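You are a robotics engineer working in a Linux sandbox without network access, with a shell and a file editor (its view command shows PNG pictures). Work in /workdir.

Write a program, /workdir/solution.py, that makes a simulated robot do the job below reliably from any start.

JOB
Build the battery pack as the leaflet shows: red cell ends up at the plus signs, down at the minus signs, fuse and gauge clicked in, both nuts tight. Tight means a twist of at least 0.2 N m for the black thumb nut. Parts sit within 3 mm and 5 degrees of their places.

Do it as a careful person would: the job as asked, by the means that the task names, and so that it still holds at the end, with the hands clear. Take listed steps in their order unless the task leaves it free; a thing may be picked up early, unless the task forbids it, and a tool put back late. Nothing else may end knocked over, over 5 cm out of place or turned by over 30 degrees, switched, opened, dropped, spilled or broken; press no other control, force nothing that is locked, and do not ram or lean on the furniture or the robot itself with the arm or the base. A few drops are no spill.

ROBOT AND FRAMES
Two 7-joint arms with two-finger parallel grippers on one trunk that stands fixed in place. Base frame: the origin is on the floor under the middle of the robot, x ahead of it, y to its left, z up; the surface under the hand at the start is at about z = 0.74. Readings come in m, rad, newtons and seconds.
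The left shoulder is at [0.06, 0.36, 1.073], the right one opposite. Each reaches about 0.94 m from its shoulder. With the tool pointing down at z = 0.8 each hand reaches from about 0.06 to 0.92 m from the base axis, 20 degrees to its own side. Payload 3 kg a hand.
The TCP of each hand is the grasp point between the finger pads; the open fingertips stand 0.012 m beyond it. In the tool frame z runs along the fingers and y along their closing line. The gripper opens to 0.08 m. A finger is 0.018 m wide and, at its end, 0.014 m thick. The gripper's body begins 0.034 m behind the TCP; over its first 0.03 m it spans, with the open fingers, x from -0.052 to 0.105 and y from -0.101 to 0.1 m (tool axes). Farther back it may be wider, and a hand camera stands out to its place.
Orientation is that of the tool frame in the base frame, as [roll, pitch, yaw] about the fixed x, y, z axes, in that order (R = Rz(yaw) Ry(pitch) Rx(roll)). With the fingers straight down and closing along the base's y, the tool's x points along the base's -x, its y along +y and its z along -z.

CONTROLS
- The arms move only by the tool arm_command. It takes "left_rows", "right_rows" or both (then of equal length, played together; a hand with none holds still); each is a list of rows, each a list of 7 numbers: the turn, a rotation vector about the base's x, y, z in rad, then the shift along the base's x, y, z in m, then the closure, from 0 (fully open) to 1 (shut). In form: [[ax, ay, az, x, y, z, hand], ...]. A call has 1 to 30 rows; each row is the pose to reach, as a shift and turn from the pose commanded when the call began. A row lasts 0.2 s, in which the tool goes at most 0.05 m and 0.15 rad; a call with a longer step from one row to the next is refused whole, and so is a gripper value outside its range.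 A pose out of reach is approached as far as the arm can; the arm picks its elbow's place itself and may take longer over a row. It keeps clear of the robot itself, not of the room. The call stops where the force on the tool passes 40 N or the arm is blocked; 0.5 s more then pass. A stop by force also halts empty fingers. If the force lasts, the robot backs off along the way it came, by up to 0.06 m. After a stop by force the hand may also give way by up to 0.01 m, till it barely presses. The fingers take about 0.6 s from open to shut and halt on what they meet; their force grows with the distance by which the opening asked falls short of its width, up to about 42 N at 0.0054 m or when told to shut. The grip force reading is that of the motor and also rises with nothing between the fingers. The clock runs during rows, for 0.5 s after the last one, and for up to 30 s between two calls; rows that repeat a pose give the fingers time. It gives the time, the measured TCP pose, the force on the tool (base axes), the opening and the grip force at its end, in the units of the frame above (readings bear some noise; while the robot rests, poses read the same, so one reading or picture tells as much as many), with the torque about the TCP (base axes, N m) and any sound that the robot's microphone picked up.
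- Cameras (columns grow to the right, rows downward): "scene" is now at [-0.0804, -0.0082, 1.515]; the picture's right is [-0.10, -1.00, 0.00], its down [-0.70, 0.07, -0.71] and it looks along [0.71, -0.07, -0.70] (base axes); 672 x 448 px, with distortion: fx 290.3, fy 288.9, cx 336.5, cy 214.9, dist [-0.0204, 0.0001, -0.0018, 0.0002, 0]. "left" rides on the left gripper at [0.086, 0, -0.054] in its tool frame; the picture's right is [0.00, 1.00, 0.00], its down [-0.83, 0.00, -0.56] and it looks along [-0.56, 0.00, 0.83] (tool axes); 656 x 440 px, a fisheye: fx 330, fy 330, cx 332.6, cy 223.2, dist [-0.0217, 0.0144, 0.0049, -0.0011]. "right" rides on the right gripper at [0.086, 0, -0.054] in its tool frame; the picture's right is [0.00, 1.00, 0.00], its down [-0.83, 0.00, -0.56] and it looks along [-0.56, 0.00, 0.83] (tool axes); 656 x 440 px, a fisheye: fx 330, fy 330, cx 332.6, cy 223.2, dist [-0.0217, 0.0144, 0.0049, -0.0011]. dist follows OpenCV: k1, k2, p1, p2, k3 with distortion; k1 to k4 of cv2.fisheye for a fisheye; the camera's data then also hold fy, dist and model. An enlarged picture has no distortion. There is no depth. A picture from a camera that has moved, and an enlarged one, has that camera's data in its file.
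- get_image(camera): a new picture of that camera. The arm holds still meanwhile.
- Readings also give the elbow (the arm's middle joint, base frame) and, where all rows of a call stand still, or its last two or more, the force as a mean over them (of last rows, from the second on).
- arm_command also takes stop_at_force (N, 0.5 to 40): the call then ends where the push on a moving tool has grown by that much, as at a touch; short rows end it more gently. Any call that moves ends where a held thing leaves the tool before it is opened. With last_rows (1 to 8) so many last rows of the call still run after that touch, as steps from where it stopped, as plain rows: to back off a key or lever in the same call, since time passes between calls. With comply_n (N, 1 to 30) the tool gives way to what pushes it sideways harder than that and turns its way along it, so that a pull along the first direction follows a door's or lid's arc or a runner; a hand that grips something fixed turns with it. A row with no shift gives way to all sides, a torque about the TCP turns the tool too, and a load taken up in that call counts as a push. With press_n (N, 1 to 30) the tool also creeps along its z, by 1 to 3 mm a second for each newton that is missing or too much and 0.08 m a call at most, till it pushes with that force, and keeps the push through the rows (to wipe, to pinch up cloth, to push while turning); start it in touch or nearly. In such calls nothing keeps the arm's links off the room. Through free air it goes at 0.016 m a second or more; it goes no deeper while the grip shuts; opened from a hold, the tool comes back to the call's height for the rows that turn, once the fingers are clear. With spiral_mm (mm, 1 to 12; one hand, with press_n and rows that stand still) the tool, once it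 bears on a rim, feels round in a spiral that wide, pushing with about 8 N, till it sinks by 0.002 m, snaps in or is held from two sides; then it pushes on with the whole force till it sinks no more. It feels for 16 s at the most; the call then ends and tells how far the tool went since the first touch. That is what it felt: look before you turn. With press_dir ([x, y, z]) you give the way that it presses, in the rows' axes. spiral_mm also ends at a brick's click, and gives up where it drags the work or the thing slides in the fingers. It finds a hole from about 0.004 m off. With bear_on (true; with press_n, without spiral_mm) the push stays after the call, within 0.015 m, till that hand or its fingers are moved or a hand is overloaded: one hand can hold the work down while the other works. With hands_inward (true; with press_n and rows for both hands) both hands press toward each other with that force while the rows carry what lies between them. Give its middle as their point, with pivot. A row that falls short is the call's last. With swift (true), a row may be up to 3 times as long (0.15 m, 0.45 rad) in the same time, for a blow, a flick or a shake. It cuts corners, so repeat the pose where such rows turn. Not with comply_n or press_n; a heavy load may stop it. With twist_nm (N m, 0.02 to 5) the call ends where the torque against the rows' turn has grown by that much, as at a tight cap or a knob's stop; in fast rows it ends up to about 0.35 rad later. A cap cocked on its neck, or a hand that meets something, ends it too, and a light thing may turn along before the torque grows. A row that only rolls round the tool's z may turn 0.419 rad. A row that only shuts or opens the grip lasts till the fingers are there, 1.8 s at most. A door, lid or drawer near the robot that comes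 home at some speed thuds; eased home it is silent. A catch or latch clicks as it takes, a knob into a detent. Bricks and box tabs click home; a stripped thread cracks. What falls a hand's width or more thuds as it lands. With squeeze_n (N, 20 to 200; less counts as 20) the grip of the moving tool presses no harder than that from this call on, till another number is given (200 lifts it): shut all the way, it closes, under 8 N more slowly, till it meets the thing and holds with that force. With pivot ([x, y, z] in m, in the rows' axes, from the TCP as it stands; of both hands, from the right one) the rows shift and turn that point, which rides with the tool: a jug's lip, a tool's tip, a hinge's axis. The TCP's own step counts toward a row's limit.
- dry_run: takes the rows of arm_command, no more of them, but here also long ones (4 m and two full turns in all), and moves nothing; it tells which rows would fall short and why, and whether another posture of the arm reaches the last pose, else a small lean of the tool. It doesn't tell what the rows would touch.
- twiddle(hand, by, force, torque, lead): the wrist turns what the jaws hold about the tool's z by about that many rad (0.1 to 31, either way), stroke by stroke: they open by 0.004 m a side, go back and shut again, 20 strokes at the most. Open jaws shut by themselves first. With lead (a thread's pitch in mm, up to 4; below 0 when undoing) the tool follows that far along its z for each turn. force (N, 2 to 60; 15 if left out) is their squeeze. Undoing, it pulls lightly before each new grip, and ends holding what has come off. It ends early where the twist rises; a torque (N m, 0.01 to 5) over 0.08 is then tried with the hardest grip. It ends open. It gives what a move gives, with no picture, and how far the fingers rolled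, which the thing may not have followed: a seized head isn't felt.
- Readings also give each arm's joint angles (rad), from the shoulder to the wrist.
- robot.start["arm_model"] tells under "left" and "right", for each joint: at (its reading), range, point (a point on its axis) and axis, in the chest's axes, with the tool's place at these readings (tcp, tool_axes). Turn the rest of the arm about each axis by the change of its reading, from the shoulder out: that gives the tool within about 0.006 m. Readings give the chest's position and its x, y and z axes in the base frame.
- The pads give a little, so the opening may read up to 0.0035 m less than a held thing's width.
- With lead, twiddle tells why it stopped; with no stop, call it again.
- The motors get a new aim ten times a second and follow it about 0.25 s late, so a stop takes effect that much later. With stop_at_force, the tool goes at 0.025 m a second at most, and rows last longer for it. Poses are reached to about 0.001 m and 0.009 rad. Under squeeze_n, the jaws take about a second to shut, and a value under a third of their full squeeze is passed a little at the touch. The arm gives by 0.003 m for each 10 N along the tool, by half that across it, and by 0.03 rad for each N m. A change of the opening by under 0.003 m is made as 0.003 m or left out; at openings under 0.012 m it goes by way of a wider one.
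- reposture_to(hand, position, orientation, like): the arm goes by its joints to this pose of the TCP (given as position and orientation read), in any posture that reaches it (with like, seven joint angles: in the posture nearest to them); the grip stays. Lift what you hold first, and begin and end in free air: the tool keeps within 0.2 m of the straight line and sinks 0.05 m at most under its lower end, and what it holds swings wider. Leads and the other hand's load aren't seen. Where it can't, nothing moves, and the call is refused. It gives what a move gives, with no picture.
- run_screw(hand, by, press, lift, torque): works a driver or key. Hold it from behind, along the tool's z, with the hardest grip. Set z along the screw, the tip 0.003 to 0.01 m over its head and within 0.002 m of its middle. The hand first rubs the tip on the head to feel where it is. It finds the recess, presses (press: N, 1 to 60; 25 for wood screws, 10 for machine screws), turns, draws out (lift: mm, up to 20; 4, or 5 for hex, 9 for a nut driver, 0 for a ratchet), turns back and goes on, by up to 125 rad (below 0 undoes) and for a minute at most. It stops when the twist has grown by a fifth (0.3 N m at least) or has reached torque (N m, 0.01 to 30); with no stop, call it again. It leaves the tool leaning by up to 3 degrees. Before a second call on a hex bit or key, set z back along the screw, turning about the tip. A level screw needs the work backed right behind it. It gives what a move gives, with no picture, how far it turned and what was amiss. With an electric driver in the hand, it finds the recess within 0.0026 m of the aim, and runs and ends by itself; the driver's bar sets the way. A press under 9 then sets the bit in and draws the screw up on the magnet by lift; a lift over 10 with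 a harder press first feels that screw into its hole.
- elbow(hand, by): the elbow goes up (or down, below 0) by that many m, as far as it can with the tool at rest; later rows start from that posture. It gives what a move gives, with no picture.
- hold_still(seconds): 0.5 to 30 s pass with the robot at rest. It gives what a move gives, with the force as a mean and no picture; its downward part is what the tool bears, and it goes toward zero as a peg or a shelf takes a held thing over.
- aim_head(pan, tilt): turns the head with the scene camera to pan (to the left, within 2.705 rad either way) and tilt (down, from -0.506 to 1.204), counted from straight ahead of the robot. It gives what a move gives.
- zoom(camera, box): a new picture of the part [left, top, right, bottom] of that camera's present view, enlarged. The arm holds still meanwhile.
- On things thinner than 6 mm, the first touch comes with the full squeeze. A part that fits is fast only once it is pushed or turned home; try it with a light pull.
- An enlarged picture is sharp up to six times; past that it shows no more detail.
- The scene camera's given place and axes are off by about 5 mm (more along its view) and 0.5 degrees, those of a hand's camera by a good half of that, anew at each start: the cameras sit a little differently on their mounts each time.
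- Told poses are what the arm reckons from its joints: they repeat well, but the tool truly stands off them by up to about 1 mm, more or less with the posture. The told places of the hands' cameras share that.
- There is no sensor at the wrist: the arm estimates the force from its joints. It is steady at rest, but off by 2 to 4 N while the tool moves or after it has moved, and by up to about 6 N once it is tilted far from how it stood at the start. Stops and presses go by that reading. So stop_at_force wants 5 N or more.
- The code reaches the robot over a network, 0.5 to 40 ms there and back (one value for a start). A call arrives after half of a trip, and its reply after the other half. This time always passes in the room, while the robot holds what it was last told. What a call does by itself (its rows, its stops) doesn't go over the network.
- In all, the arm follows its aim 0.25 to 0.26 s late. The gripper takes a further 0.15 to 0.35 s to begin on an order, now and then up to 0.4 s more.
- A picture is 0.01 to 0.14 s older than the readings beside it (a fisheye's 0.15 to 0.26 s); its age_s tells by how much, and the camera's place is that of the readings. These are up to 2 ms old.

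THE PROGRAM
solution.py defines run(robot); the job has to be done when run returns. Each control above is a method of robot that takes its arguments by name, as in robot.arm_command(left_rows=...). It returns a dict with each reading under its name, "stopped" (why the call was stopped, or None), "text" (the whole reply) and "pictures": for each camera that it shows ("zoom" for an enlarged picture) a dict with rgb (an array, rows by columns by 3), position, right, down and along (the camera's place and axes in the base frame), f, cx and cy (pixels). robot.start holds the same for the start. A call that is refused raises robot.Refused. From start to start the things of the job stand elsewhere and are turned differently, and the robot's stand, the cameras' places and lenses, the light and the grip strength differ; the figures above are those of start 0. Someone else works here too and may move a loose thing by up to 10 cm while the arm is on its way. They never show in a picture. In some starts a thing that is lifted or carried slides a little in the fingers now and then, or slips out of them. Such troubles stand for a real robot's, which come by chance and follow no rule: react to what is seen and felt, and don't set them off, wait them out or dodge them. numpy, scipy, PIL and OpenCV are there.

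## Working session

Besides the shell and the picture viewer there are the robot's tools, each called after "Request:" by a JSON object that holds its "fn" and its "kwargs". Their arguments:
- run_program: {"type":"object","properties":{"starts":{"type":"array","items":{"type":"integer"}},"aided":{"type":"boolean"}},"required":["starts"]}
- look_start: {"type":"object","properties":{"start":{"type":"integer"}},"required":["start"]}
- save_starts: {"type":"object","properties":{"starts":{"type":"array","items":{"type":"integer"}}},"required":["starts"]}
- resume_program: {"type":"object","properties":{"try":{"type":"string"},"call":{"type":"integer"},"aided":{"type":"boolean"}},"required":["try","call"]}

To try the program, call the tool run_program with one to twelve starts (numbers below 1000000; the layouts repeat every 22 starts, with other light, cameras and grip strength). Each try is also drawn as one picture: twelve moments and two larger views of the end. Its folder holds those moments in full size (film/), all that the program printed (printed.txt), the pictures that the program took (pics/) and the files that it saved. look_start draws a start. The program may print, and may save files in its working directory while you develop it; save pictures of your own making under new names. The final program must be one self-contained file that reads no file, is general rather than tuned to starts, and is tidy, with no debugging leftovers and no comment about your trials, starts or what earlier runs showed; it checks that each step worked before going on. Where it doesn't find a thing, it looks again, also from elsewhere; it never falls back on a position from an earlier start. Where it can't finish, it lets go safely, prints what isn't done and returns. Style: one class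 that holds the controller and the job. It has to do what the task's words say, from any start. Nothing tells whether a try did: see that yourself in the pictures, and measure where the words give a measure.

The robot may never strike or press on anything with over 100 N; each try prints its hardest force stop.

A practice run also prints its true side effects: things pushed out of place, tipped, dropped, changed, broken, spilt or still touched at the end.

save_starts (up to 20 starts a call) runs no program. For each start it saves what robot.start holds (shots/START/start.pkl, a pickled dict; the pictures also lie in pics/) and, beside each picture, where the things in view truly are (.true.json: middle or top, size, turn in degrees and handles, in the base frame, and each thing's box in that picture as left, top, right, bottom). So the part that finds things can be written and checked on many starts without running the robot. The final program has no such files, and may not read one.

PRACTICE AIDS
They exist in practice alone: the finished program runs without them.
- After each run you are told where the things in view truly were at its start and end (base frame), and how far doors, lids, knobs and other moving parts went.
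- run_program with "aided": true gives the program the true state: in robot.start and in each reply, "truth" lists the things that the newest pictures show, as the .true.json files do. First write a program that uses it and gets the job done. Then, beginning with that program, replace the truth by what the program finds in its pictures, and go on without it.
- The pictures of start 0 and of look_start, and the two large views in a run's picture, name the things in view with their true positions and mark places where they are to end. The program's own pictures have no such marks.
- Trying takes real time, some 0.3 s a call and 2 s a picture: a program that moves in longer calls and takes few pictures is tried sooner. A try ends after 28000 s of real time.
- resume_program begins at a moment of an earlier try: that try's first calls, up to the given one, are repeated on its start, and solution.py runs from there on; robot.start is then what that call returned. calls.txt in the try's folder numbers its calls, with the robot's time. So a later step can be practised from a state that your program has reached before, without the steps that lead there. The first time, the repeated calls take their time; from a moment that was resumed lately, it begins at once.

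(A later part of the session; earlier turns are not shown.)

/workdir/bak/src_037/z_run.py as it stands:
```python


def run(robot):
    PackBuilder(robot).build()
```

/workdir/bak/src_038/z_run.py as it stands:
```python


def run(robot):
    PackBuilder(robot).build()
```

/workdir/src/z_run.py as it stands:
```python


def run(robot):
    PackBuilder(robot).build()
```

```bash
cd /workdir && wc -l src/*.py && ls runs | tail -20 && cat build.py && cat dev_tail.py && cat full.py
```

```text
   174 src/a_head.py
   184 src/b_shapes.py
   339 src/c_robot.py
   155 src/d_vision.py
   317 src/e_survey.py
   135 src/f_plan.py
   170 src/g_handle.py
   141 src/h_plug.py
   205 src/i_job.py
     4 src/z_run.py
  1824 total
035_start4
035_start5
035_start6
035_start7
035_start8
035_start9
036_start10
037_start10
038_start0
038_start1
038_start10
038_start2
038_start3
038_start4
038_start5
038_start6
038_start7
038_start8
038_start9
039_start10
import sys,glob
s=''.join(open(f).read() for f in sorted(glob.glob('/workdir/src/[a-y]_*.py')))
if len(sys.argv)>1: s+=open('/workdir/dev_tail.py').read()+open('/workdir/'+sys.argv[1]).read()+''.join('\n'+a for a in sys.argv[2:])+'\n'
else: s+=open('/workdir/src/z_run.py').read()
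open('/workdir/solution.py','w').write(s)


import pickle, os, time, sys, traceback
np.set_printoptions(precision=1, suppress=True, linewidth=170)
def lean_of(t): return int(round(np.linalg.norm(swing_and_yaw(t)[0]) / DEG))
class Dev(PackBuilder):
    count = 0
    KEEP = ('holder', 'skew', 'mount', 'parts', 'held', 'aim', 'closure', 'arrivals', 'leaflet', 'mat_colour', 'count', 'lens')
    def __init__(self, robot, state=None):
        global print
        print = lambda *a, p=print: (self.out.write('PRINT ' + ' '.join(map(str, a)) + '\n'), p(f'[{self.count}]', *a))
        self.out = open('log.txt', 'w'); self.fits = []; self.views = []; self.t0 = time.time(); self.quiet = 0
        if state:
            S = pickle.load(open(state, 'rb')); start = robot.start
            robot.start = dict(start, pictures=S['lens'])
        super().__init__(robot)
        if state:
            self.__dict__.update(S); self.lay_out()
            if 'holder' in self.missing(): self.parts.insert(0, dict(kind='holder', place=self.holder, built=True, failed=[]))
    def save(self, why=''):
        pickle.dump({k: getattr(self, k) for k in self.KEEP}, open(f'state{self.count}.pkl', 'wb')); self.say('STATE', self.count, why)
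    def say(self, *a, loud=False):
        t = ' '.join(f'{x:.2f}' if isinstance(x, (float, np.floating)) else str(x) for x in a)
        self.out.write(f"[{self.count} {self.now['time']:.0f}s] {t}\n"); self.out.flush()
        if loud: print(t)
    def loc(self, p):
        q = inverse(self.holder) @ p
        return f"{q[:3, 3] * 1e3} tilt {np.degrees(np.arccos(min(1, abs(q[2, 2])))):.1f} yaw {np.degrees(np.arctan2(q[1, 0], q[0, 0])):.1f}"
    def call(self, control, **arguments):
        reply = super().call(control, **arguments)
        self.count += 1
        extra = {k: v for k, v in reply.items() if k not in ('text', 'pictures', 'truth', 'time', 'stopped') and not k.startswith(('left', 'right', 'chest', 'head')) and v}
        extra.pop('stop', 0); extra = {k: v for k, v in extra.items() if not k.startswith(('stop', 'the left tool', 'the right tool'))}
        if reply.get('stopped') and 'stop_at_force' not in arguments or extra: self.say('  reply:', str(reply.get('stopped')).split('): ')[-1].split(';')[0][:120], str(extra)[:300])
        self.last = reply
        if control in ('elbow', 'reposture_to'): h = arguments['hand']; self.say('  ' + control, h, self.swivel(h) / DEG, np.array(self.now[h + '_joint angles']), 'tool moved', np.linalg.norm((self.tool(h) - self.aim[h])[:3, 3]) * 1e3)
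        return reply
    def view_of(self, hand, picture):
        v = super().view_of(hand, picture); v['number'] = self.count + 0; v['age'] = picture.get('age_s', 0); v['width'] = self.opening(hand)
        self.views.append({k: x for k, x in v.items() if k not in ('log', 'screens')})
        return v
    def fit(self, model, place, views, others=(), *a, **k):
        r = super().fit(model, place, views, others, *a, **k)
        if not self.quiet:
            name = lambda m: next((n for n, x in self.models.items() if x is m), None)
            self.fits.append(dict(view=[v['number'] for v in views], kind=name(model), start=place, place=r[0], share=r[1], others=[(name(m), p) for m, p in others if name(m)]))
            d = r[0] @ inverse(place)
            if not self.mute: self.say('    fit', name(model), 'v', *[v['number'] for v in views], r[1], 'moved', (r[0][:3, 3] - place[:3, 3]) * 1e3, turn_of(d) / DEG)
        return r
    def hush(name):
        def f(self, *a, **k):
            self.quiet += 1
            try: return getattr(PackBuilder, name)(self, *a, **k)
            finally: self.quiet -= 1
        return f
    scan, calibrate, find_leaflet, find_holder = map(hush, ('scan', 'calibrate', 'find_leaflet', 'find_holder'))
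    def study(self, kind, place, *a):
        r = super().study(kind, place, *a); self.say('  study', kind, self.loc(r[0]), r[1]); return r
    def forget(self, part):
        self.say('FORGET', part['kind'], self.loc(part['place']), loud=True); super().forget(part)
        self.say('  now', self.parts[-1]['kind'], self.loc(self.parts[-1]['place']), 'missing', self.missing(), loud=True)
    def lower(self, hand, goal, *a, **k):
        r = super().lower(hand, goal, *a, **k)
        self.say('  lower', 'STOP' if self.last['stopped'] else '', 'short', r * 1e3, 'xy', (self.tool(hand) - goal)[:2, 3] * 1e3, 'F', np.array(self.now[hand + '_ft_force'])); return r
    def press(self, hand, force, *a, **k):
        t = self.tool(hand); r = super().press(hand, force, *a, **k)
        self.say('  press', force, k, 'moved', (self.tool(hand) - t)[:3, 3] * 1e3, 'F', np.array(self.now[hand + '_ft_force'])); return r
    def set_jaws(self, hand, o):
        super().set_jaws(hand, o); self.screwing or self.say('  jaws', o * 1e3, '->', self.opening(hand) * 1e3)
    def perform(self, hop, *a):
        self.save()
        self.say('HOP', hop['part']['kind'], hop['hand'], hop['purpose'], 'rough' * int(hop['rough']), 'cost', hop['cost'], 'lean', lean_of(hop['take']), lean_of(hop['place'] @ inverse(hop['part']['place']) @ hop['take']), 'from', self.loc(hop['part']['place']), 'real', int(time.time() - self.t0))
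        r = super().perform(hop, *a)
        self.say('  ended', self.loc(hop['part']['place']), 'built' * bool(hop['part']['built'])); return r
    def adjust(self, scene, spread, *a, **k):
        r = super().adjust(scene, spread, *a, **k)
        if len(spread) == 18: self.lined = scene(r[0]), r[0], r[1]
        return r
    def line_up(self, hand, base, k, hands):
        r = super().line_up(hand, base, k, hands); sights, values, share = self.lined
        name = lambda m: next((n for n, x in self.models.items() if x is m), None)
        for m, p, v, o in sights:
            self.fits.append(dict(view=[v['number']], kind=name(m), start=p, place=p, share=share, others=[(name(m), p) for m, p in o if name(m)]))
        q = inverse(base['place'] @ k) @ self.tool(hand) @ inverse(self.held[hand][1]) @ pose(-6.9 * MM * Z)
        self.say('  line_up', share, 'tip', q[:3, 3] * 1e3, turn_of(q) / DEG, 'values', values / spreads(np.ones(18))); return r
    feeding = film = None
    def feed(self, hand, home, *a):
        self.feeding = home; self.trace = []
        try: r = super().feed(hand, home, *a)
        finally: self.feeding = None; self.say('  fed', ' '.join(self.trace))
        self.say('  feed ->', r); return r
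    def play(self, hand, poses, **k):
        r = super().play(hand, poses, **k)
        if self.screwing is not None and 'twist_nm' in k:
            f = self.force(hand); self.screwing.append(f"{self.now[hand + '_ft_torque'][2]:.2f}({np.hypot(*f[:2]):.0f},{f[2]:.0f})" + (f"!{np.linalg.norm(turn_of(inverse(poses[0]) @ self.tool(hand))) / DEG:.0f}" if r else ''))
        if self.feeding is not None:
            H = self.holder[:3, :3].T; o = H @ (self.tool(hand) - self.feeding)[:3, 3] * 1e3; f = H @ self.force(hand)
            self.trace.append(f'{o[2]:.1f}:{f[2]:.0f}({o[0]:.1f},{o[1]:.1f}|{f[0]:.0f},{f[1]:.0f})')
            if self.film and f[2] > self.film:
                keep = self.now; self.film = f[2] + 4; [self.snap(h, self.feeding[:3, 3] - 0.012 * Z, 0.028) for h in self.SIDES]; self.now = keep; self.trace.append(f'<{self.count}>')
        return r
    def check_grip(self, hand, *a):
        g = self.held[hand][1]; n = len(self.fits); self.mute = 1
        try: super().check_grip(hand, *a)
        finally:
            self.mute = 0; d = inverse(self.held[hand][1]) @ inverse(inverse(g))
            self.say('  grip', self.held[hand][0]['kind'], 'v', a[0]['number'], 'best', max(f['share'] for f in self.fits[n:]), 'n', len(self.fits) - n, 'moved', (inverse(self.held[hand][1]) - inverse(g))[:3, 3] * 1e3, turn_of(d) / DEG)
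    mute = 0
    def locate(self, part, place, views):
        self.mute = 1; r = super().locate(part, place, views); self.mute = 0
        self.say('  locate v', *[v['number'] for v in views], r[1], self.loc(r[0]), 'off', self.apart(part['kind'], r[0], place)[0] * 1e3); return r
    def screw_on(self, *a):
        self.screwing = []
        try: super().screw_on(*a)
        finally: self.say('  strokes', ' '.join(self.screwing)); self.screwing = None
    screwing = None
    def park(self, hand):
        self.say('PARK', loud=True); super().park(hand)
    def dump(self):
        keep = {k: v for k, v in self.__dict__.items() if k in ('holder', 'skew', 'mount', 'parts', 'views', 'fits', 'held')}
        pickle.dump(keep, open('dump.pkl', 'wb'))
def run(robot):
    b = Dev(robot)
    try:
        b.build()
    except Exception:
        print(traceback.format_exc()[-1200:])
    b.save('end'); b.dump(); print('real', int(time.time() - b.t0), 'sim', int(b.now['time']), 'calls', b.count)
```

```bash
cd /workdir && cat src/a_head.py src/b_shapes.py
```

```text
"""Builds the battery pack of the leaflet with two arms, guided by shape models of its parts."""

from itertools import product

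import cv2
import numpy as np
from scipy import ndimage
from scipy.optimize import least_squares
from scipy.spatial import ConvexHull, cKDTree
from scipy.spatial.transform import Rotation

MM = 1e-3
DEG = np.pi / 180
X, Y, Z = np.eye(3)
DOWN = np.diag([-1.0, 1.0, -1.0])

# An edge is sought where one of these mixes of log(R, G, B) falls from its inside to its outside.
ANY, DARK, LIGHT, GREEN, YELLOW, WARM, BLUE, TEAL, RED = range(9)
MIXES = np.array([[0, 0, 0], [-.33, -.33, -.33], [.33, .33, .33], [-.6, 1, -.4], [.5, .5, -1],
                  [1, 0, -1], [-1, 0, 1], [-1, 1, 0], [1, -1, 0]], np.float32)


def turn(vector):
    return Rotation.from_rotvec(vector).as_matrix()


def turn_of(matrix):
    return Rotation.from_matrix(matrix[..., :3, :3]).as_rotvec()


def pose(position=(0, 0, 0), axes=np.eye(3)):
    """One frame, or many if several positions or axes are given."""
    result = np.zeros(np.broadcast_shapes(np.shape(position)[:-1], np.shape(axes)[:-2]) + (4, 4))
    result[..., :3, :3], result[..., :3, 3], result[..., 3, 3] = axes, position, 1
    return result


def spun(degrees):
    """Frames turned about z."""
    return pose(axes=turn(np.multiply.outer(np.multiply(degrees, DEG), Z)))


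def inverse(frame):
    return pose(-frame[:3, :3].T @ frame[:3, 3], frame[:3, :3].T)


def carry(frame, points):
    if frame.ndim == 2:
        return points @ frame[:3, :3].T + frame[:3, 3]
    return points @ frame[:, :3, :3].transpose(0, 2, 1) + frame[:, None, :3, 3]


def shifted(frame, shift):
    return pose(frame[..., :3, 3] + shift, frame[..., :3, :3])


def nudged(frame, change, about=None):
    """The frame shifted by change[:3] and turned by change[3:], at its own origin or in the frame about."""
    about = pose(frame[:3, 3]) if about is None else about
    return about @ pose(change[:3], turn(change[3:])) @ inverse(about) @ frame


def spreads(values):
    """Shifts in mm and turns in degrees, three of each by turns, in m and rad."""
    return np.multiply(values, np.resize(np.repeat([MM, DEG], 3), len(values)))


def unit(vectors):
    return vectors / (np.linalg.norm(vectors, axis=-1, keepdims=True) + 1e-12)


def oblong(length, width, z, at=(0, 0), radius=0.0):
    """A level rectangle with round corners, counterclockwise, in mm."""
    points = []
    for quarter, corner in enumerate([(1, 1), (-1, 1), (-1, -1), (1, -1)]):
        middle = np.add(at, np.multiply(corner, (length / 2 - radius, width / 2 - radius)))
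        for angle in (quarter + np.linspace(0, 1, 4 if radius else 1)) * np.pi / 2:
            points.append([*(middle + radius * np.array([np.cos(angle), np.sin(angle)])), z])
    return np.array(points)


def circle(diameter, z, at=(0, 0), sides=32):
    angle = np.arange(sides) * 2 * np.pi / sides
    return np.stack([at[0] + diameter / 2 * np.cos(angle), at[1] + diameter / 2 * np.sin(angle),
                     np.full(sides, z)], 1)


def block(length, width, low, high, at=(0, 0), radius=0.0, bevel=0.0):
    inner = (length - 2 * bevel, width - 2 * bevel)
    rings = [oblong(*inner, z, at, radius) for z in (low, high)]
    if bevel:
        rings += [oblong(*size, z, at) for z in (low + bevel, high - bevel)
                  for size in ((length, inner[1]), (inner[0], width))]
    return np.vstack(rings)


def rod(diameter, low, high, at=(0, 0), sides=32):
    return np.vstack([circle(diameter, z, at, sides) for z in (low, high)])


def upright(loop, y):
    """A level loop stood up on the wall at y, facing away from the origin."""
    stood = np.stack([loop[:, 0], np.full(len(loop), y), loop[:, 1]], 1)
    return stood if y < 0 else stood[::-1]


def girth(points):
    return np.median(np.ptp(points, axis=0)) * MM


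def shape(solids, marks=(), bands=(), spacing=2.0):
    """A model from convex solids (corners, outline mix, crease mix), flat marks (loop, mix)
    and the edges of bands round its z axis (loop, the way out of the band, mix)."""
    planes, corners, lines = [], [], []
    for points, rim, crease in solids:
        hull = ConvexHull(points)
        planes.append(np.unique(hull.equations.round(6), axis=0) * [1, 1, 1, MM])
        corners.append(points[hull.vertices] * MM)
        for face, neighbours in enumerate(hull.neighbors):
            for skipped, other in enumerate(neighbours):
                one, two = hull.equations[face, :3], hull.equations[other, :3]
                if other > face and one @ two < 0.9999 and rim is not None:
                    start, end = points[np.delete(hull.simplices[face], skipped)]
                    sharp = crease is not None and one @ two < 0.5
                    lines.append((start, end, one, two, one + two, rim, crease if sharp else -1, girth(points)))
    for loop, mix in marks:
        following = np.roll(loop, -1, axis=0)
        normal = unit(np.cross(loop, following).sum(0))
        lines += [(start, end, normal, normal, np.cross(end - start, normal), -1, mix, girth(loop))
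                  for start, end in zip(loop, following)]
    for loop, out, mix in bands:
        for start, end in zip(loop, np.roll(loop, -1, axis=0)):
            normal = unit((start + end) * [1, 1, 0])
            lines.append((start, end, normal, normal, out, -1, mix, girth(loop)))
    samples = []
    for start, end, *rest in lines:
        length = np.linalg.norm(end - start)
        count = max(1, round(length / spacing))
        samples += [((start + (end - start) * (k + 0.5) / count) * MM, (end - start) / length, *rest,
                     length / count / spacing) for k in range(count)]
    names = ("point", "tangent", "face1", "face2", "out", "rim", "crease", "girth", "weight")
    model = {name: np.array(column) for name, column in zip(names, zip(*samples))}
    return dict(model, planes=planes, corners=corners, extent=np.vstack(corners))


def skin(solids, spacing):
    """Points spread over the surfaces of convex solids (corners in m), their corners among them."""
    points = [np.vstack(solids)]
    for corners in solids:
        for a, b, c in corners[ConvexHull(corners).simplices]:
            count = int(2 * max(np.linalg.norm(side) for side in (b - a, c - a, c - b)) / spacing) + 1
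            one, two = (share.ravel() / count for share in np.indices((count + 1, count + 1)))
            points.append((a + one[:, None] * (b - a) + two[:, None] * (c - a))[one + two <= 1.001])
    points = np.vstack(points)
    first = np.unique(np.floor(points / spacing), axis=0, return_index=True)[1]
    return points[np.union1d(first, np.arange(sum(map(len, solids))))]




def attitude(swing, yaw):
    """Tool axes: straight down with that yaw, then leant by the level rotation vector swing."""
    return turn(swing) @ turn(np.multiply.outer(yaw, Z)) @ DOWN


def swing_and_yaw(tool):
    across = np.cross(-Z, tool[:3, 2])
    swing = unit(across) * np.arctan2(np.linalg.norm(across), -tool[2, 2])
    level = turn(-swing) @ tool[:3, :3] @ DOWN
    return swing, np.arctan2(level[1, 0], level[0, 0])


def wrapped(angle):
    return (angle + np.pi) % (2 * np.pi) - np.pi
# The kit, in mm. In each part's own frame x points right and y back as the leaflet shows it, z up.
POSTS = [(-62, 0), (62, 0)]
PEGS = [(-24, 0), (24, 0)]
PLUS_SLOTS = [(x, y) for x in (-36, 12) for y in (12, -12)]
MINUS_SLOTS = [(x, y) for x in (-12, 36) for y in (12, -12)]
FOAMS = [(x, y) for x in (-173, -227, -281, -335) for y in (-125, -63)]
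FOAM_TOP = 22
FUSE_STAND = (165, -36.3, 9.4)
FUSE_SOCKET, GAUGE_SOCKET, SOCKET_TOP = (-34, -10), (34, -11), 10.6
SOCKETS = dict(fuse=FUSE_SOCKET, gauge=GAUGE_SOCKET)
PINS = [(2.54 * k, 3) for k in range(-3, 4)] + [(-7.62, -3), (-5.08, -3)]
BLADES = [(-4.6, 0), (4.6, 0)]
MAT_TOP = 0.748
WALL = 0.65      # the hands stay within so many m to the right of the holder, as the table ends at a wall
FLIPPED, ON_BACK, ON_FRONT = (pose(axes=turn(X * angle * DEG)) for angle in (180, -90, 90))
FACES = np.array([pose(), FLIPPED, ON_BACK, ON_FRONT, ON_BACK @ spun(90), ON_BACK @ spun(-90)])
SEATS = dict(holder=0, cell=38.4, frame=59.5, link=71, board=80.6, fuse=91.2, gauge=91.2, hood=78.5, nut=110.5)
STEPS = [("holder", "holder", [(0, 0)], pose()),
         ("cells with the red end up", "cell", PLUS_SLOTS, pose()),
         ("cells with the red end down", "cell", MINUS_SLOTS, FLIPPED),
         ("frame", "frame", [(0, 0)], pose()), ("link plates", "link", PEGS, pose()),
         ("board", "board", [(0, 0)], pose()), ("fuse", "fuse", [FUSE_SOCKET], pose()),
         ("gauge", "gauge", [GAUGE_SOCKET], pose()), ("hood", "hood", [(0, 0)], pose()),
         ("thumb nuts", "nut", POSTS, pose())]
THREAD = 6.2     # how far a nut runs down its post, at 1 mm a turn

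STROKE = 120     # by how many degrees a nut is turned with one grip
PLAY = 8 * MM    # by how much the jaws open wider than what they take
HOP = 3.0        # the cost of setting a part down on the way, against those of grips and postures

# The hand, in mm in the tool's frame; a finger as it stands when shut.
CAMERA_AXES = np.array([[0, 1, 0], [-0.83, 0, -0.56], [-0.56, 0, 0.83]])
FINGER = [np.vstack([oblong(13, 14, 12, (0, 7)), block(18, 14, -6, 9.5, (0, 7))]),
          np.vstack([oblong(18, 6, -6, (0, 11)), block(21, 15.5, -37, -27, (0, 18.75))])]
PALM = [np.vstack([oblong(34, 180, -35), oblong(42, 204, -46), oblong(64, 204, -103)]),
        block(20, 30, -78, -44, (-42, 0)), block(24, 22, -21, 1) @ CAMERA_AXES + [86, 0, -54],
        np.vstack([oblong(9, 10, -61, (85, 0)), oblong(9, 10, -84, (28, 0))]),
        rod(100, -160, -103, sides=12), rod(150, -260, -170, sides=12)]


def make_models():
    holder = shape(
        [(block(150, 64, 0, 6, radius=4), None, None), (block(104, 56, 6, 38, radius=5), DARK, ANY),
         (block(16, 15.6, 6, 15.5, (66, -20), bevel=1), YELLOW, None)]
        + [(rod(10.9, 6, 59, at, 24), DARK, ANY) for at in POSTS]
        + [(np.vstack([rod(5.8, 59, 115, at, 24), circle(3, 117, at, 24)]), ANY, None) for at in POSTS],
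        [(circle(19, 38, at), DARK) for at in PLUS_SLOTS + MINUS_SLOTS]
        + [(upright(oblong(17.2, 17.3, 0, (x, 23.8), 2), -28), mix)
           for slots, mix in ((PLUS_SLOTS, RED), (MINUS_SLOTS, LIGHT)) for x, _ in slots[::2]])
    mat = shape([(block(768, 329, -8, 0, (0, -25), 8), None, None)],
                [(oblong(762.7, 323.4, 0, (0, -25), 6), YELLOW), (oblong(757.8, 317.8, 0, (0, -25), 4), BLUE)],
                spacing=10)
    stand = shape([(block(27, 14, -9, 0, radius=0.8), WARM, None)], [(oblong(6.1, 1.7, 0, at), DARK) for at in BLADES],
                  spacing=1)
    rails = shape([(block(30, 16, 0, 9.4, (232, -36)), WARM, None)]
                  + [(block(6.3, 40, 0, 8, (x, -120)), WARM, None) for x in (191, 281)])
    foam = shape([(block(27.8, 27.8, 0, FOAM_TOP, radius=3), WARM, LIGHT)], [(circle(19.5, FOAM_TOP), DARK)],
                 spacing=1.5)
    cell = shape([(np.vstack([rod(18.4, -31.8, 31.3), rod(17, -32.5, 32)]), TEAL, None)],
                 [(circle(15.2, 32), RED), (circle(7.4, 32.05, sides=16), BLUE), (circle(14, -32.5)[::-1], RED)],
                 [(circle(18.41, 26), Z, RED), (circle(18.41, 21), -Z, RED)])
    frame = shape(
        [(block(144, 54, 0, 10, radius=4.7), ANY, LIGHT)] + [(rod(14, 10, 21, at, 24), ANY, None) for at in POSTS]
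        + [(np.vstack([block(7, 7, 10, 17.5, at), oblong(4, 4, 20.2, at)]), ANY, None) for at in PEGS],
        [(circle(19.6, 10, at), ANY) for at in PLUS_SLOTS + MINUS_SLOTS]
        + [(circle(7, 21, at, 16), DARK) for at in POSTS])
    link = shape([(block(43, 43, 0, 1.5, radius=6), WARM, None), (block(18, 18, 1.5, 9.5, radius=2), ANY, ANY)],
                 [(oblong(7.7, 7.7, 9.5), DARK)], spacing=1.5)
    board = shape(
        [(block(140, 50, 0, 1.6, radius=3), GREEN, None), (block(22, 30, 1.6, 14.6), ANY, None),
         (block(24, 11.1, 1.6, SOCKET_TOP, FUSE_SOCKET, 1), DARK, ANY),
         (block(28, 13, 1.6, SOCKET_TOP, GAUGE_SOCKET, 1), DARK, ANY)],
        [(circle(14.1, 1.6, at), WARM) for at in POSTS] + [(circle(6.9, 1.6, at, 16), BLUE) for at in POSTS]
        + [(oblong(5.9, 1.4, SOCKET_TOP, np.add(FUSE_SOCKET, at)), DARK) for at in BLADES]
        + [(oblong(1.4, 1.4, SOCKET_TOP, np.add(GAUGE_SOCKET, at)), DARK) for at in PINS])
    fuse = shape([(block(18.3, 4.5, 0, 10.2, bevel=0.3), BLUE, None),
                  (block(19.3, 5.3, 9.6, 12.4, bevel=0.5), BLUE, None)]
                 + [(block(5.25, 0.7, -7, 0.3, at), ANY, None) for at in BLADES],
                 [(oblong(1.5, 1.6, 12.45, (x, 0)), WARM) for x in (7.2, -7.2)], spacing=0.8)
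    case = np.vstack([oblong(28 - 2 * inset, 12.9 - 2 * inset, z, radius=0.3 if inset else 0.9)
                      for inset, z in ((1.2, 0), (0, 1.2), (0, 11.7), (1.2, 12.9))])
    gauge = shape([(case, DARK, None)] + [(block(0.8, 0.8, -6.9, 0.3, at), ANY, None) for at in PINS],
                  [(oblong(3.9, 8.2, 13.1, (5 * k - 10, 0)), mix)
                   for k, mix in enumerate((RED, WARM, GREEN, GREEN, GREEN))], spacing=1.2)
    hood = shape([(block(148, 58, 0, 32, radius=4), YELLOW, ANY)],
                 [(circle(6.8, 32, at, 16), DARK) for at in POSTS]
                 + [(oblong(55.8, 29.8, 32, (-16, 0)), DARK), (oblong(29.6, 13.7, 32, (34, -11), 1.5), DARK)])
    lobes = circle(1, 0, sides=72) * np.resize(23.5 - 1.2 * np.cos(np.arange(6) * np.pi / 3), (72, 1)) + 16.4 * Z
    knob = carry(spun(15), np.vstack([rod(26, 5.8, 15.4, sides=12), circle(22, 16.3, sides=12)]))
    nut = shape([(knob, DARK, None), (rod(16.5, 0, 5.8), None, None)], [(lobes, ANY)], spacing=1.3)
    lean = turn(X * 62 * DEG).T
    leaflet = shape([(np.vstack([oblong(420, 297, 0, (0, 148.5)) @ lean, oblong(420, 170, -2, (0, 86))]), LIGHT, None)],
                    [(oblong(133, 52.5, 0.1, (127.5, 45.8), 3) @ lean, YELLOW),
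                     (oblong(50, 26.5, 0.1, (113, 44.8)) @ lean, DARK)], spacing=6)
    socket = shape([(block(26, 12, -9, 0), DARK, ANY)], spacing=1.5)
    return dict(leaflet=leaflet, holder=holder, mat=mat, stand=stand, rails=rails, foam=foam, socket=socket, cell=cell,
                frame=frame, link=link, board=board, fuse=fuse, gauge=gauge, hood=hood, nut=nut)


def pinches(point, closing, width, leans, cost=0.0, up=Z, lifts=(0,), rolls=(0,), sides=(1, -1)):
    """Ways to hold a part, as (tool frame in the part's frame, width, cost).

    The pads close along closing, centred over point, their lowest corners level with it or lifts higher."""
    result = []
    for lift, lean, roll, side in product(lifts, leans, rolls, sides):
        along = turn(side * closing * lean * DEG) @ -up
        axes = np.stack([np.cross(side * closing, along), side * closing, along], 1) @ turn(X * roll * DEG)
        pad = np.vstack([oblong(size, width + 4, z - 3) for size, z in ((13, 12), (18, 9.5))]) @ axes.T
        centre = point + up * (lift - (pad @ up).min()) - 3 * axes[:, 2]
        result.append((pose(centre * MM, axes), width * MM,
                       cost + 0.3 * lift + 0.4 * (lean / 30) ** 2 + (roll / 8) ** 2))
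    return result


def snatches(corners, up, low, leans, rolls=(0,), angles=range(0, 180, 15)):
    """Rough ways to hold these corners from any side, good enough to move a part to a better place."""
    result = []
    for angle in angles:
        closing = turn(up * angle * DEG) @ X
        across = np.cross(up, closing)
        reach = corners @ closing
        ends = [(corners[abs(reach - end) < 1.5] @ across).mean() for end in (reach.min(), reach.max())]
        point = closing * (reach.min() + reach.max()) / 2 + across * np.mean(ends) + up * low
        skew = min(abs(ends[0] - ends[1]) / np.ptp(reach), 1)
        result += pinches(point, closing, np.ptp(reach), leans, 3 * skew, up, rolls=rolls)
    return result


def make_kinds(models):
    """For each kind of part: how many there are, its symmetry, the ways it rests, its colours,
    the things that are of a like colour, and its grips."""
    leans = (0, 7, -7, 14, -14, 22, -22, 30, -30, 38, -38, 46, -46)
    steep = (0, 15, -15, 30, -30, 40, -40, 45, -45, 50, -50)
    level, dark = [pose()], (0, -0.5, -0.5)
    darks = ("holder", "board", "hood", "nut", "gauge", "leaflet")
    warms = ("link", "hood", "foam", "stand", "rails", "leaflet")
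    return dict(
        holder=dict(
            count=1, turns=1, rests=level, colours=[(dark, 0.45, 0.3)], like=darks,
            firm=[grip for at in POSTS for grip in pinches((*at, 92), X, 5.8, leans[:7])],
            touch=[grip for closing in spun(np.arange(-40, 41, 10))[:, :3, 1]
                   for grip in pinches((0, 0, 42), closing, 0, leans[:7])]),
        hood=dict(
            count=1, turns=1, rests=level, colours=[((0.5, 0.5, -1), 0.8, 0.4)], like=("link", "leaflet"),
            firm=[grip for x in (0, 20, -20, 38, -38, 55, -55) for grip in pinches((x, 0, 18), Y, 58, leans, abs(x) / 50)]),
        board=dict(
            count=1, turns=1, rests=level, colours=[((-0.6, 1, -0.4), 0.14, 0.25)], like=("cell",),
            firm=pinches((0, 0, 3.5), Y, 30, leans) + pinches((0, 6, 5), X, 22, leans, 2)
            + [grip for x in (30, -30, 50, -50) for grip in pinches((x, 0, -3), Y, 50, leans, 2 + abs(x) / 50)]),
        frame=dict(
            count=1, turns=2, rests=level, colours=[((1, 0, 0), 0.3, 0.35)], like=warms,
            firm=[grip for x in (0, 20, 40, 58) for grip in pinches((x, 0, 2.5), Y, 54, leans, x / 50)]
            + [grip for closing in (X, Y) for grip in pinches((24, 0, 11), closing, 7, leans, 3)]),
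        cell=dict(
            count=8, turns=24, rests=[pose(), FLIPPED], stands=level + list(spun(np.arange(0, 360, 45)) @ ON_BACK),
            nests=[(32.5, pose()), (32.5, FLIPPED)],
            lifts=(22, 25, 29), colours=[((-1, 1, 0), 0.12, 0.1)], like=("cell", "board"),
            firm=[grip for up in (Z, -Z) for lean in leans
                  for grip in pinches(up * (12.5 - abs(lean) / 12), Y, 18.4, [lean], up=up, sides=[1])],
            weak=[grip for z in (15, -15) for grip in pinches((-7, 0, z), Y, 18.4, (38, -38, 45, -45), up=X)],
            rough=[grip for z in (0, 12, -12, 24, -24)
                   for grip in pinches((-6, 0, z), Y, 18.4, (0, 20, -20), abs(z) / 40, up=X)]),
        link=dict(
            count=2, turns=4, rests=level, colours=[((1, 0, -1), 0.6, 0.35)], like=warms,
            firm=pinches((0, 0, 2.7), Y, 18, leans, lifts=(0, 2), sides=[1]),
            rough=snatches(models["link"]["corners"][1] / MM, Z, 2.5, range(-48, 49, 6), (0, 8, -8),
                           range(0, 90, 15))),
        fuse=dict(
            count=1, turns=2, rests=[ON_FRONT, ON_BACK], colours=[((-1, 0, 1), 0.25, 0.25)], like=("cell",),
            firm=pinches((0, 0, 2.5), Y, 5, leans[:9], sides=[1]),
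            weak=pinches(9 * Z - 1.7 * Y, X, 18.6, np.outer((1, -1), (0, 15, 30, 34, 40, 46, 50, 53)).ravel(), up=Y),
            rough=snatches(np.vstack(models["fuse"]["corners"][:2]) / MM, Y, -1.7, leans[5:], angles=range(-45, 46, 15))),
        nut=dict(
            count=2, turns=12, rests=level, lifts=(THREAD,), colours=[(dark, 0.45, 0.5)], like=darks,
            firm=pinches((0, 0, 4), Y, 25.2, leans, sides=[1])),
        gauge=dict(
            count=1, turns=1, rests=[ON_FRONT], stands=[ON_FRONT, ON_BACK], nests=[(FOAM_TOP, pose())],
            colours=[(dark, 0.45, 0.45), ((0.7, 0.3, -1), 0.75, 0.03)], like=darks,
            firm=pinches((0, 0, 3), Y, 13, leans[:9]),
            weak=[grip for up in (Y, -Y) for grip in pinches(13 * Z - 5 * up, X, 28, steep, up=up, lifts=(0, 2, 4))],
            rough=[grip for up in (Y, -Y) for low in (-5, -1)
                   for grip in snatches(models["gauge"]["extent"] / MM, up, low, steep[:7])]))
```

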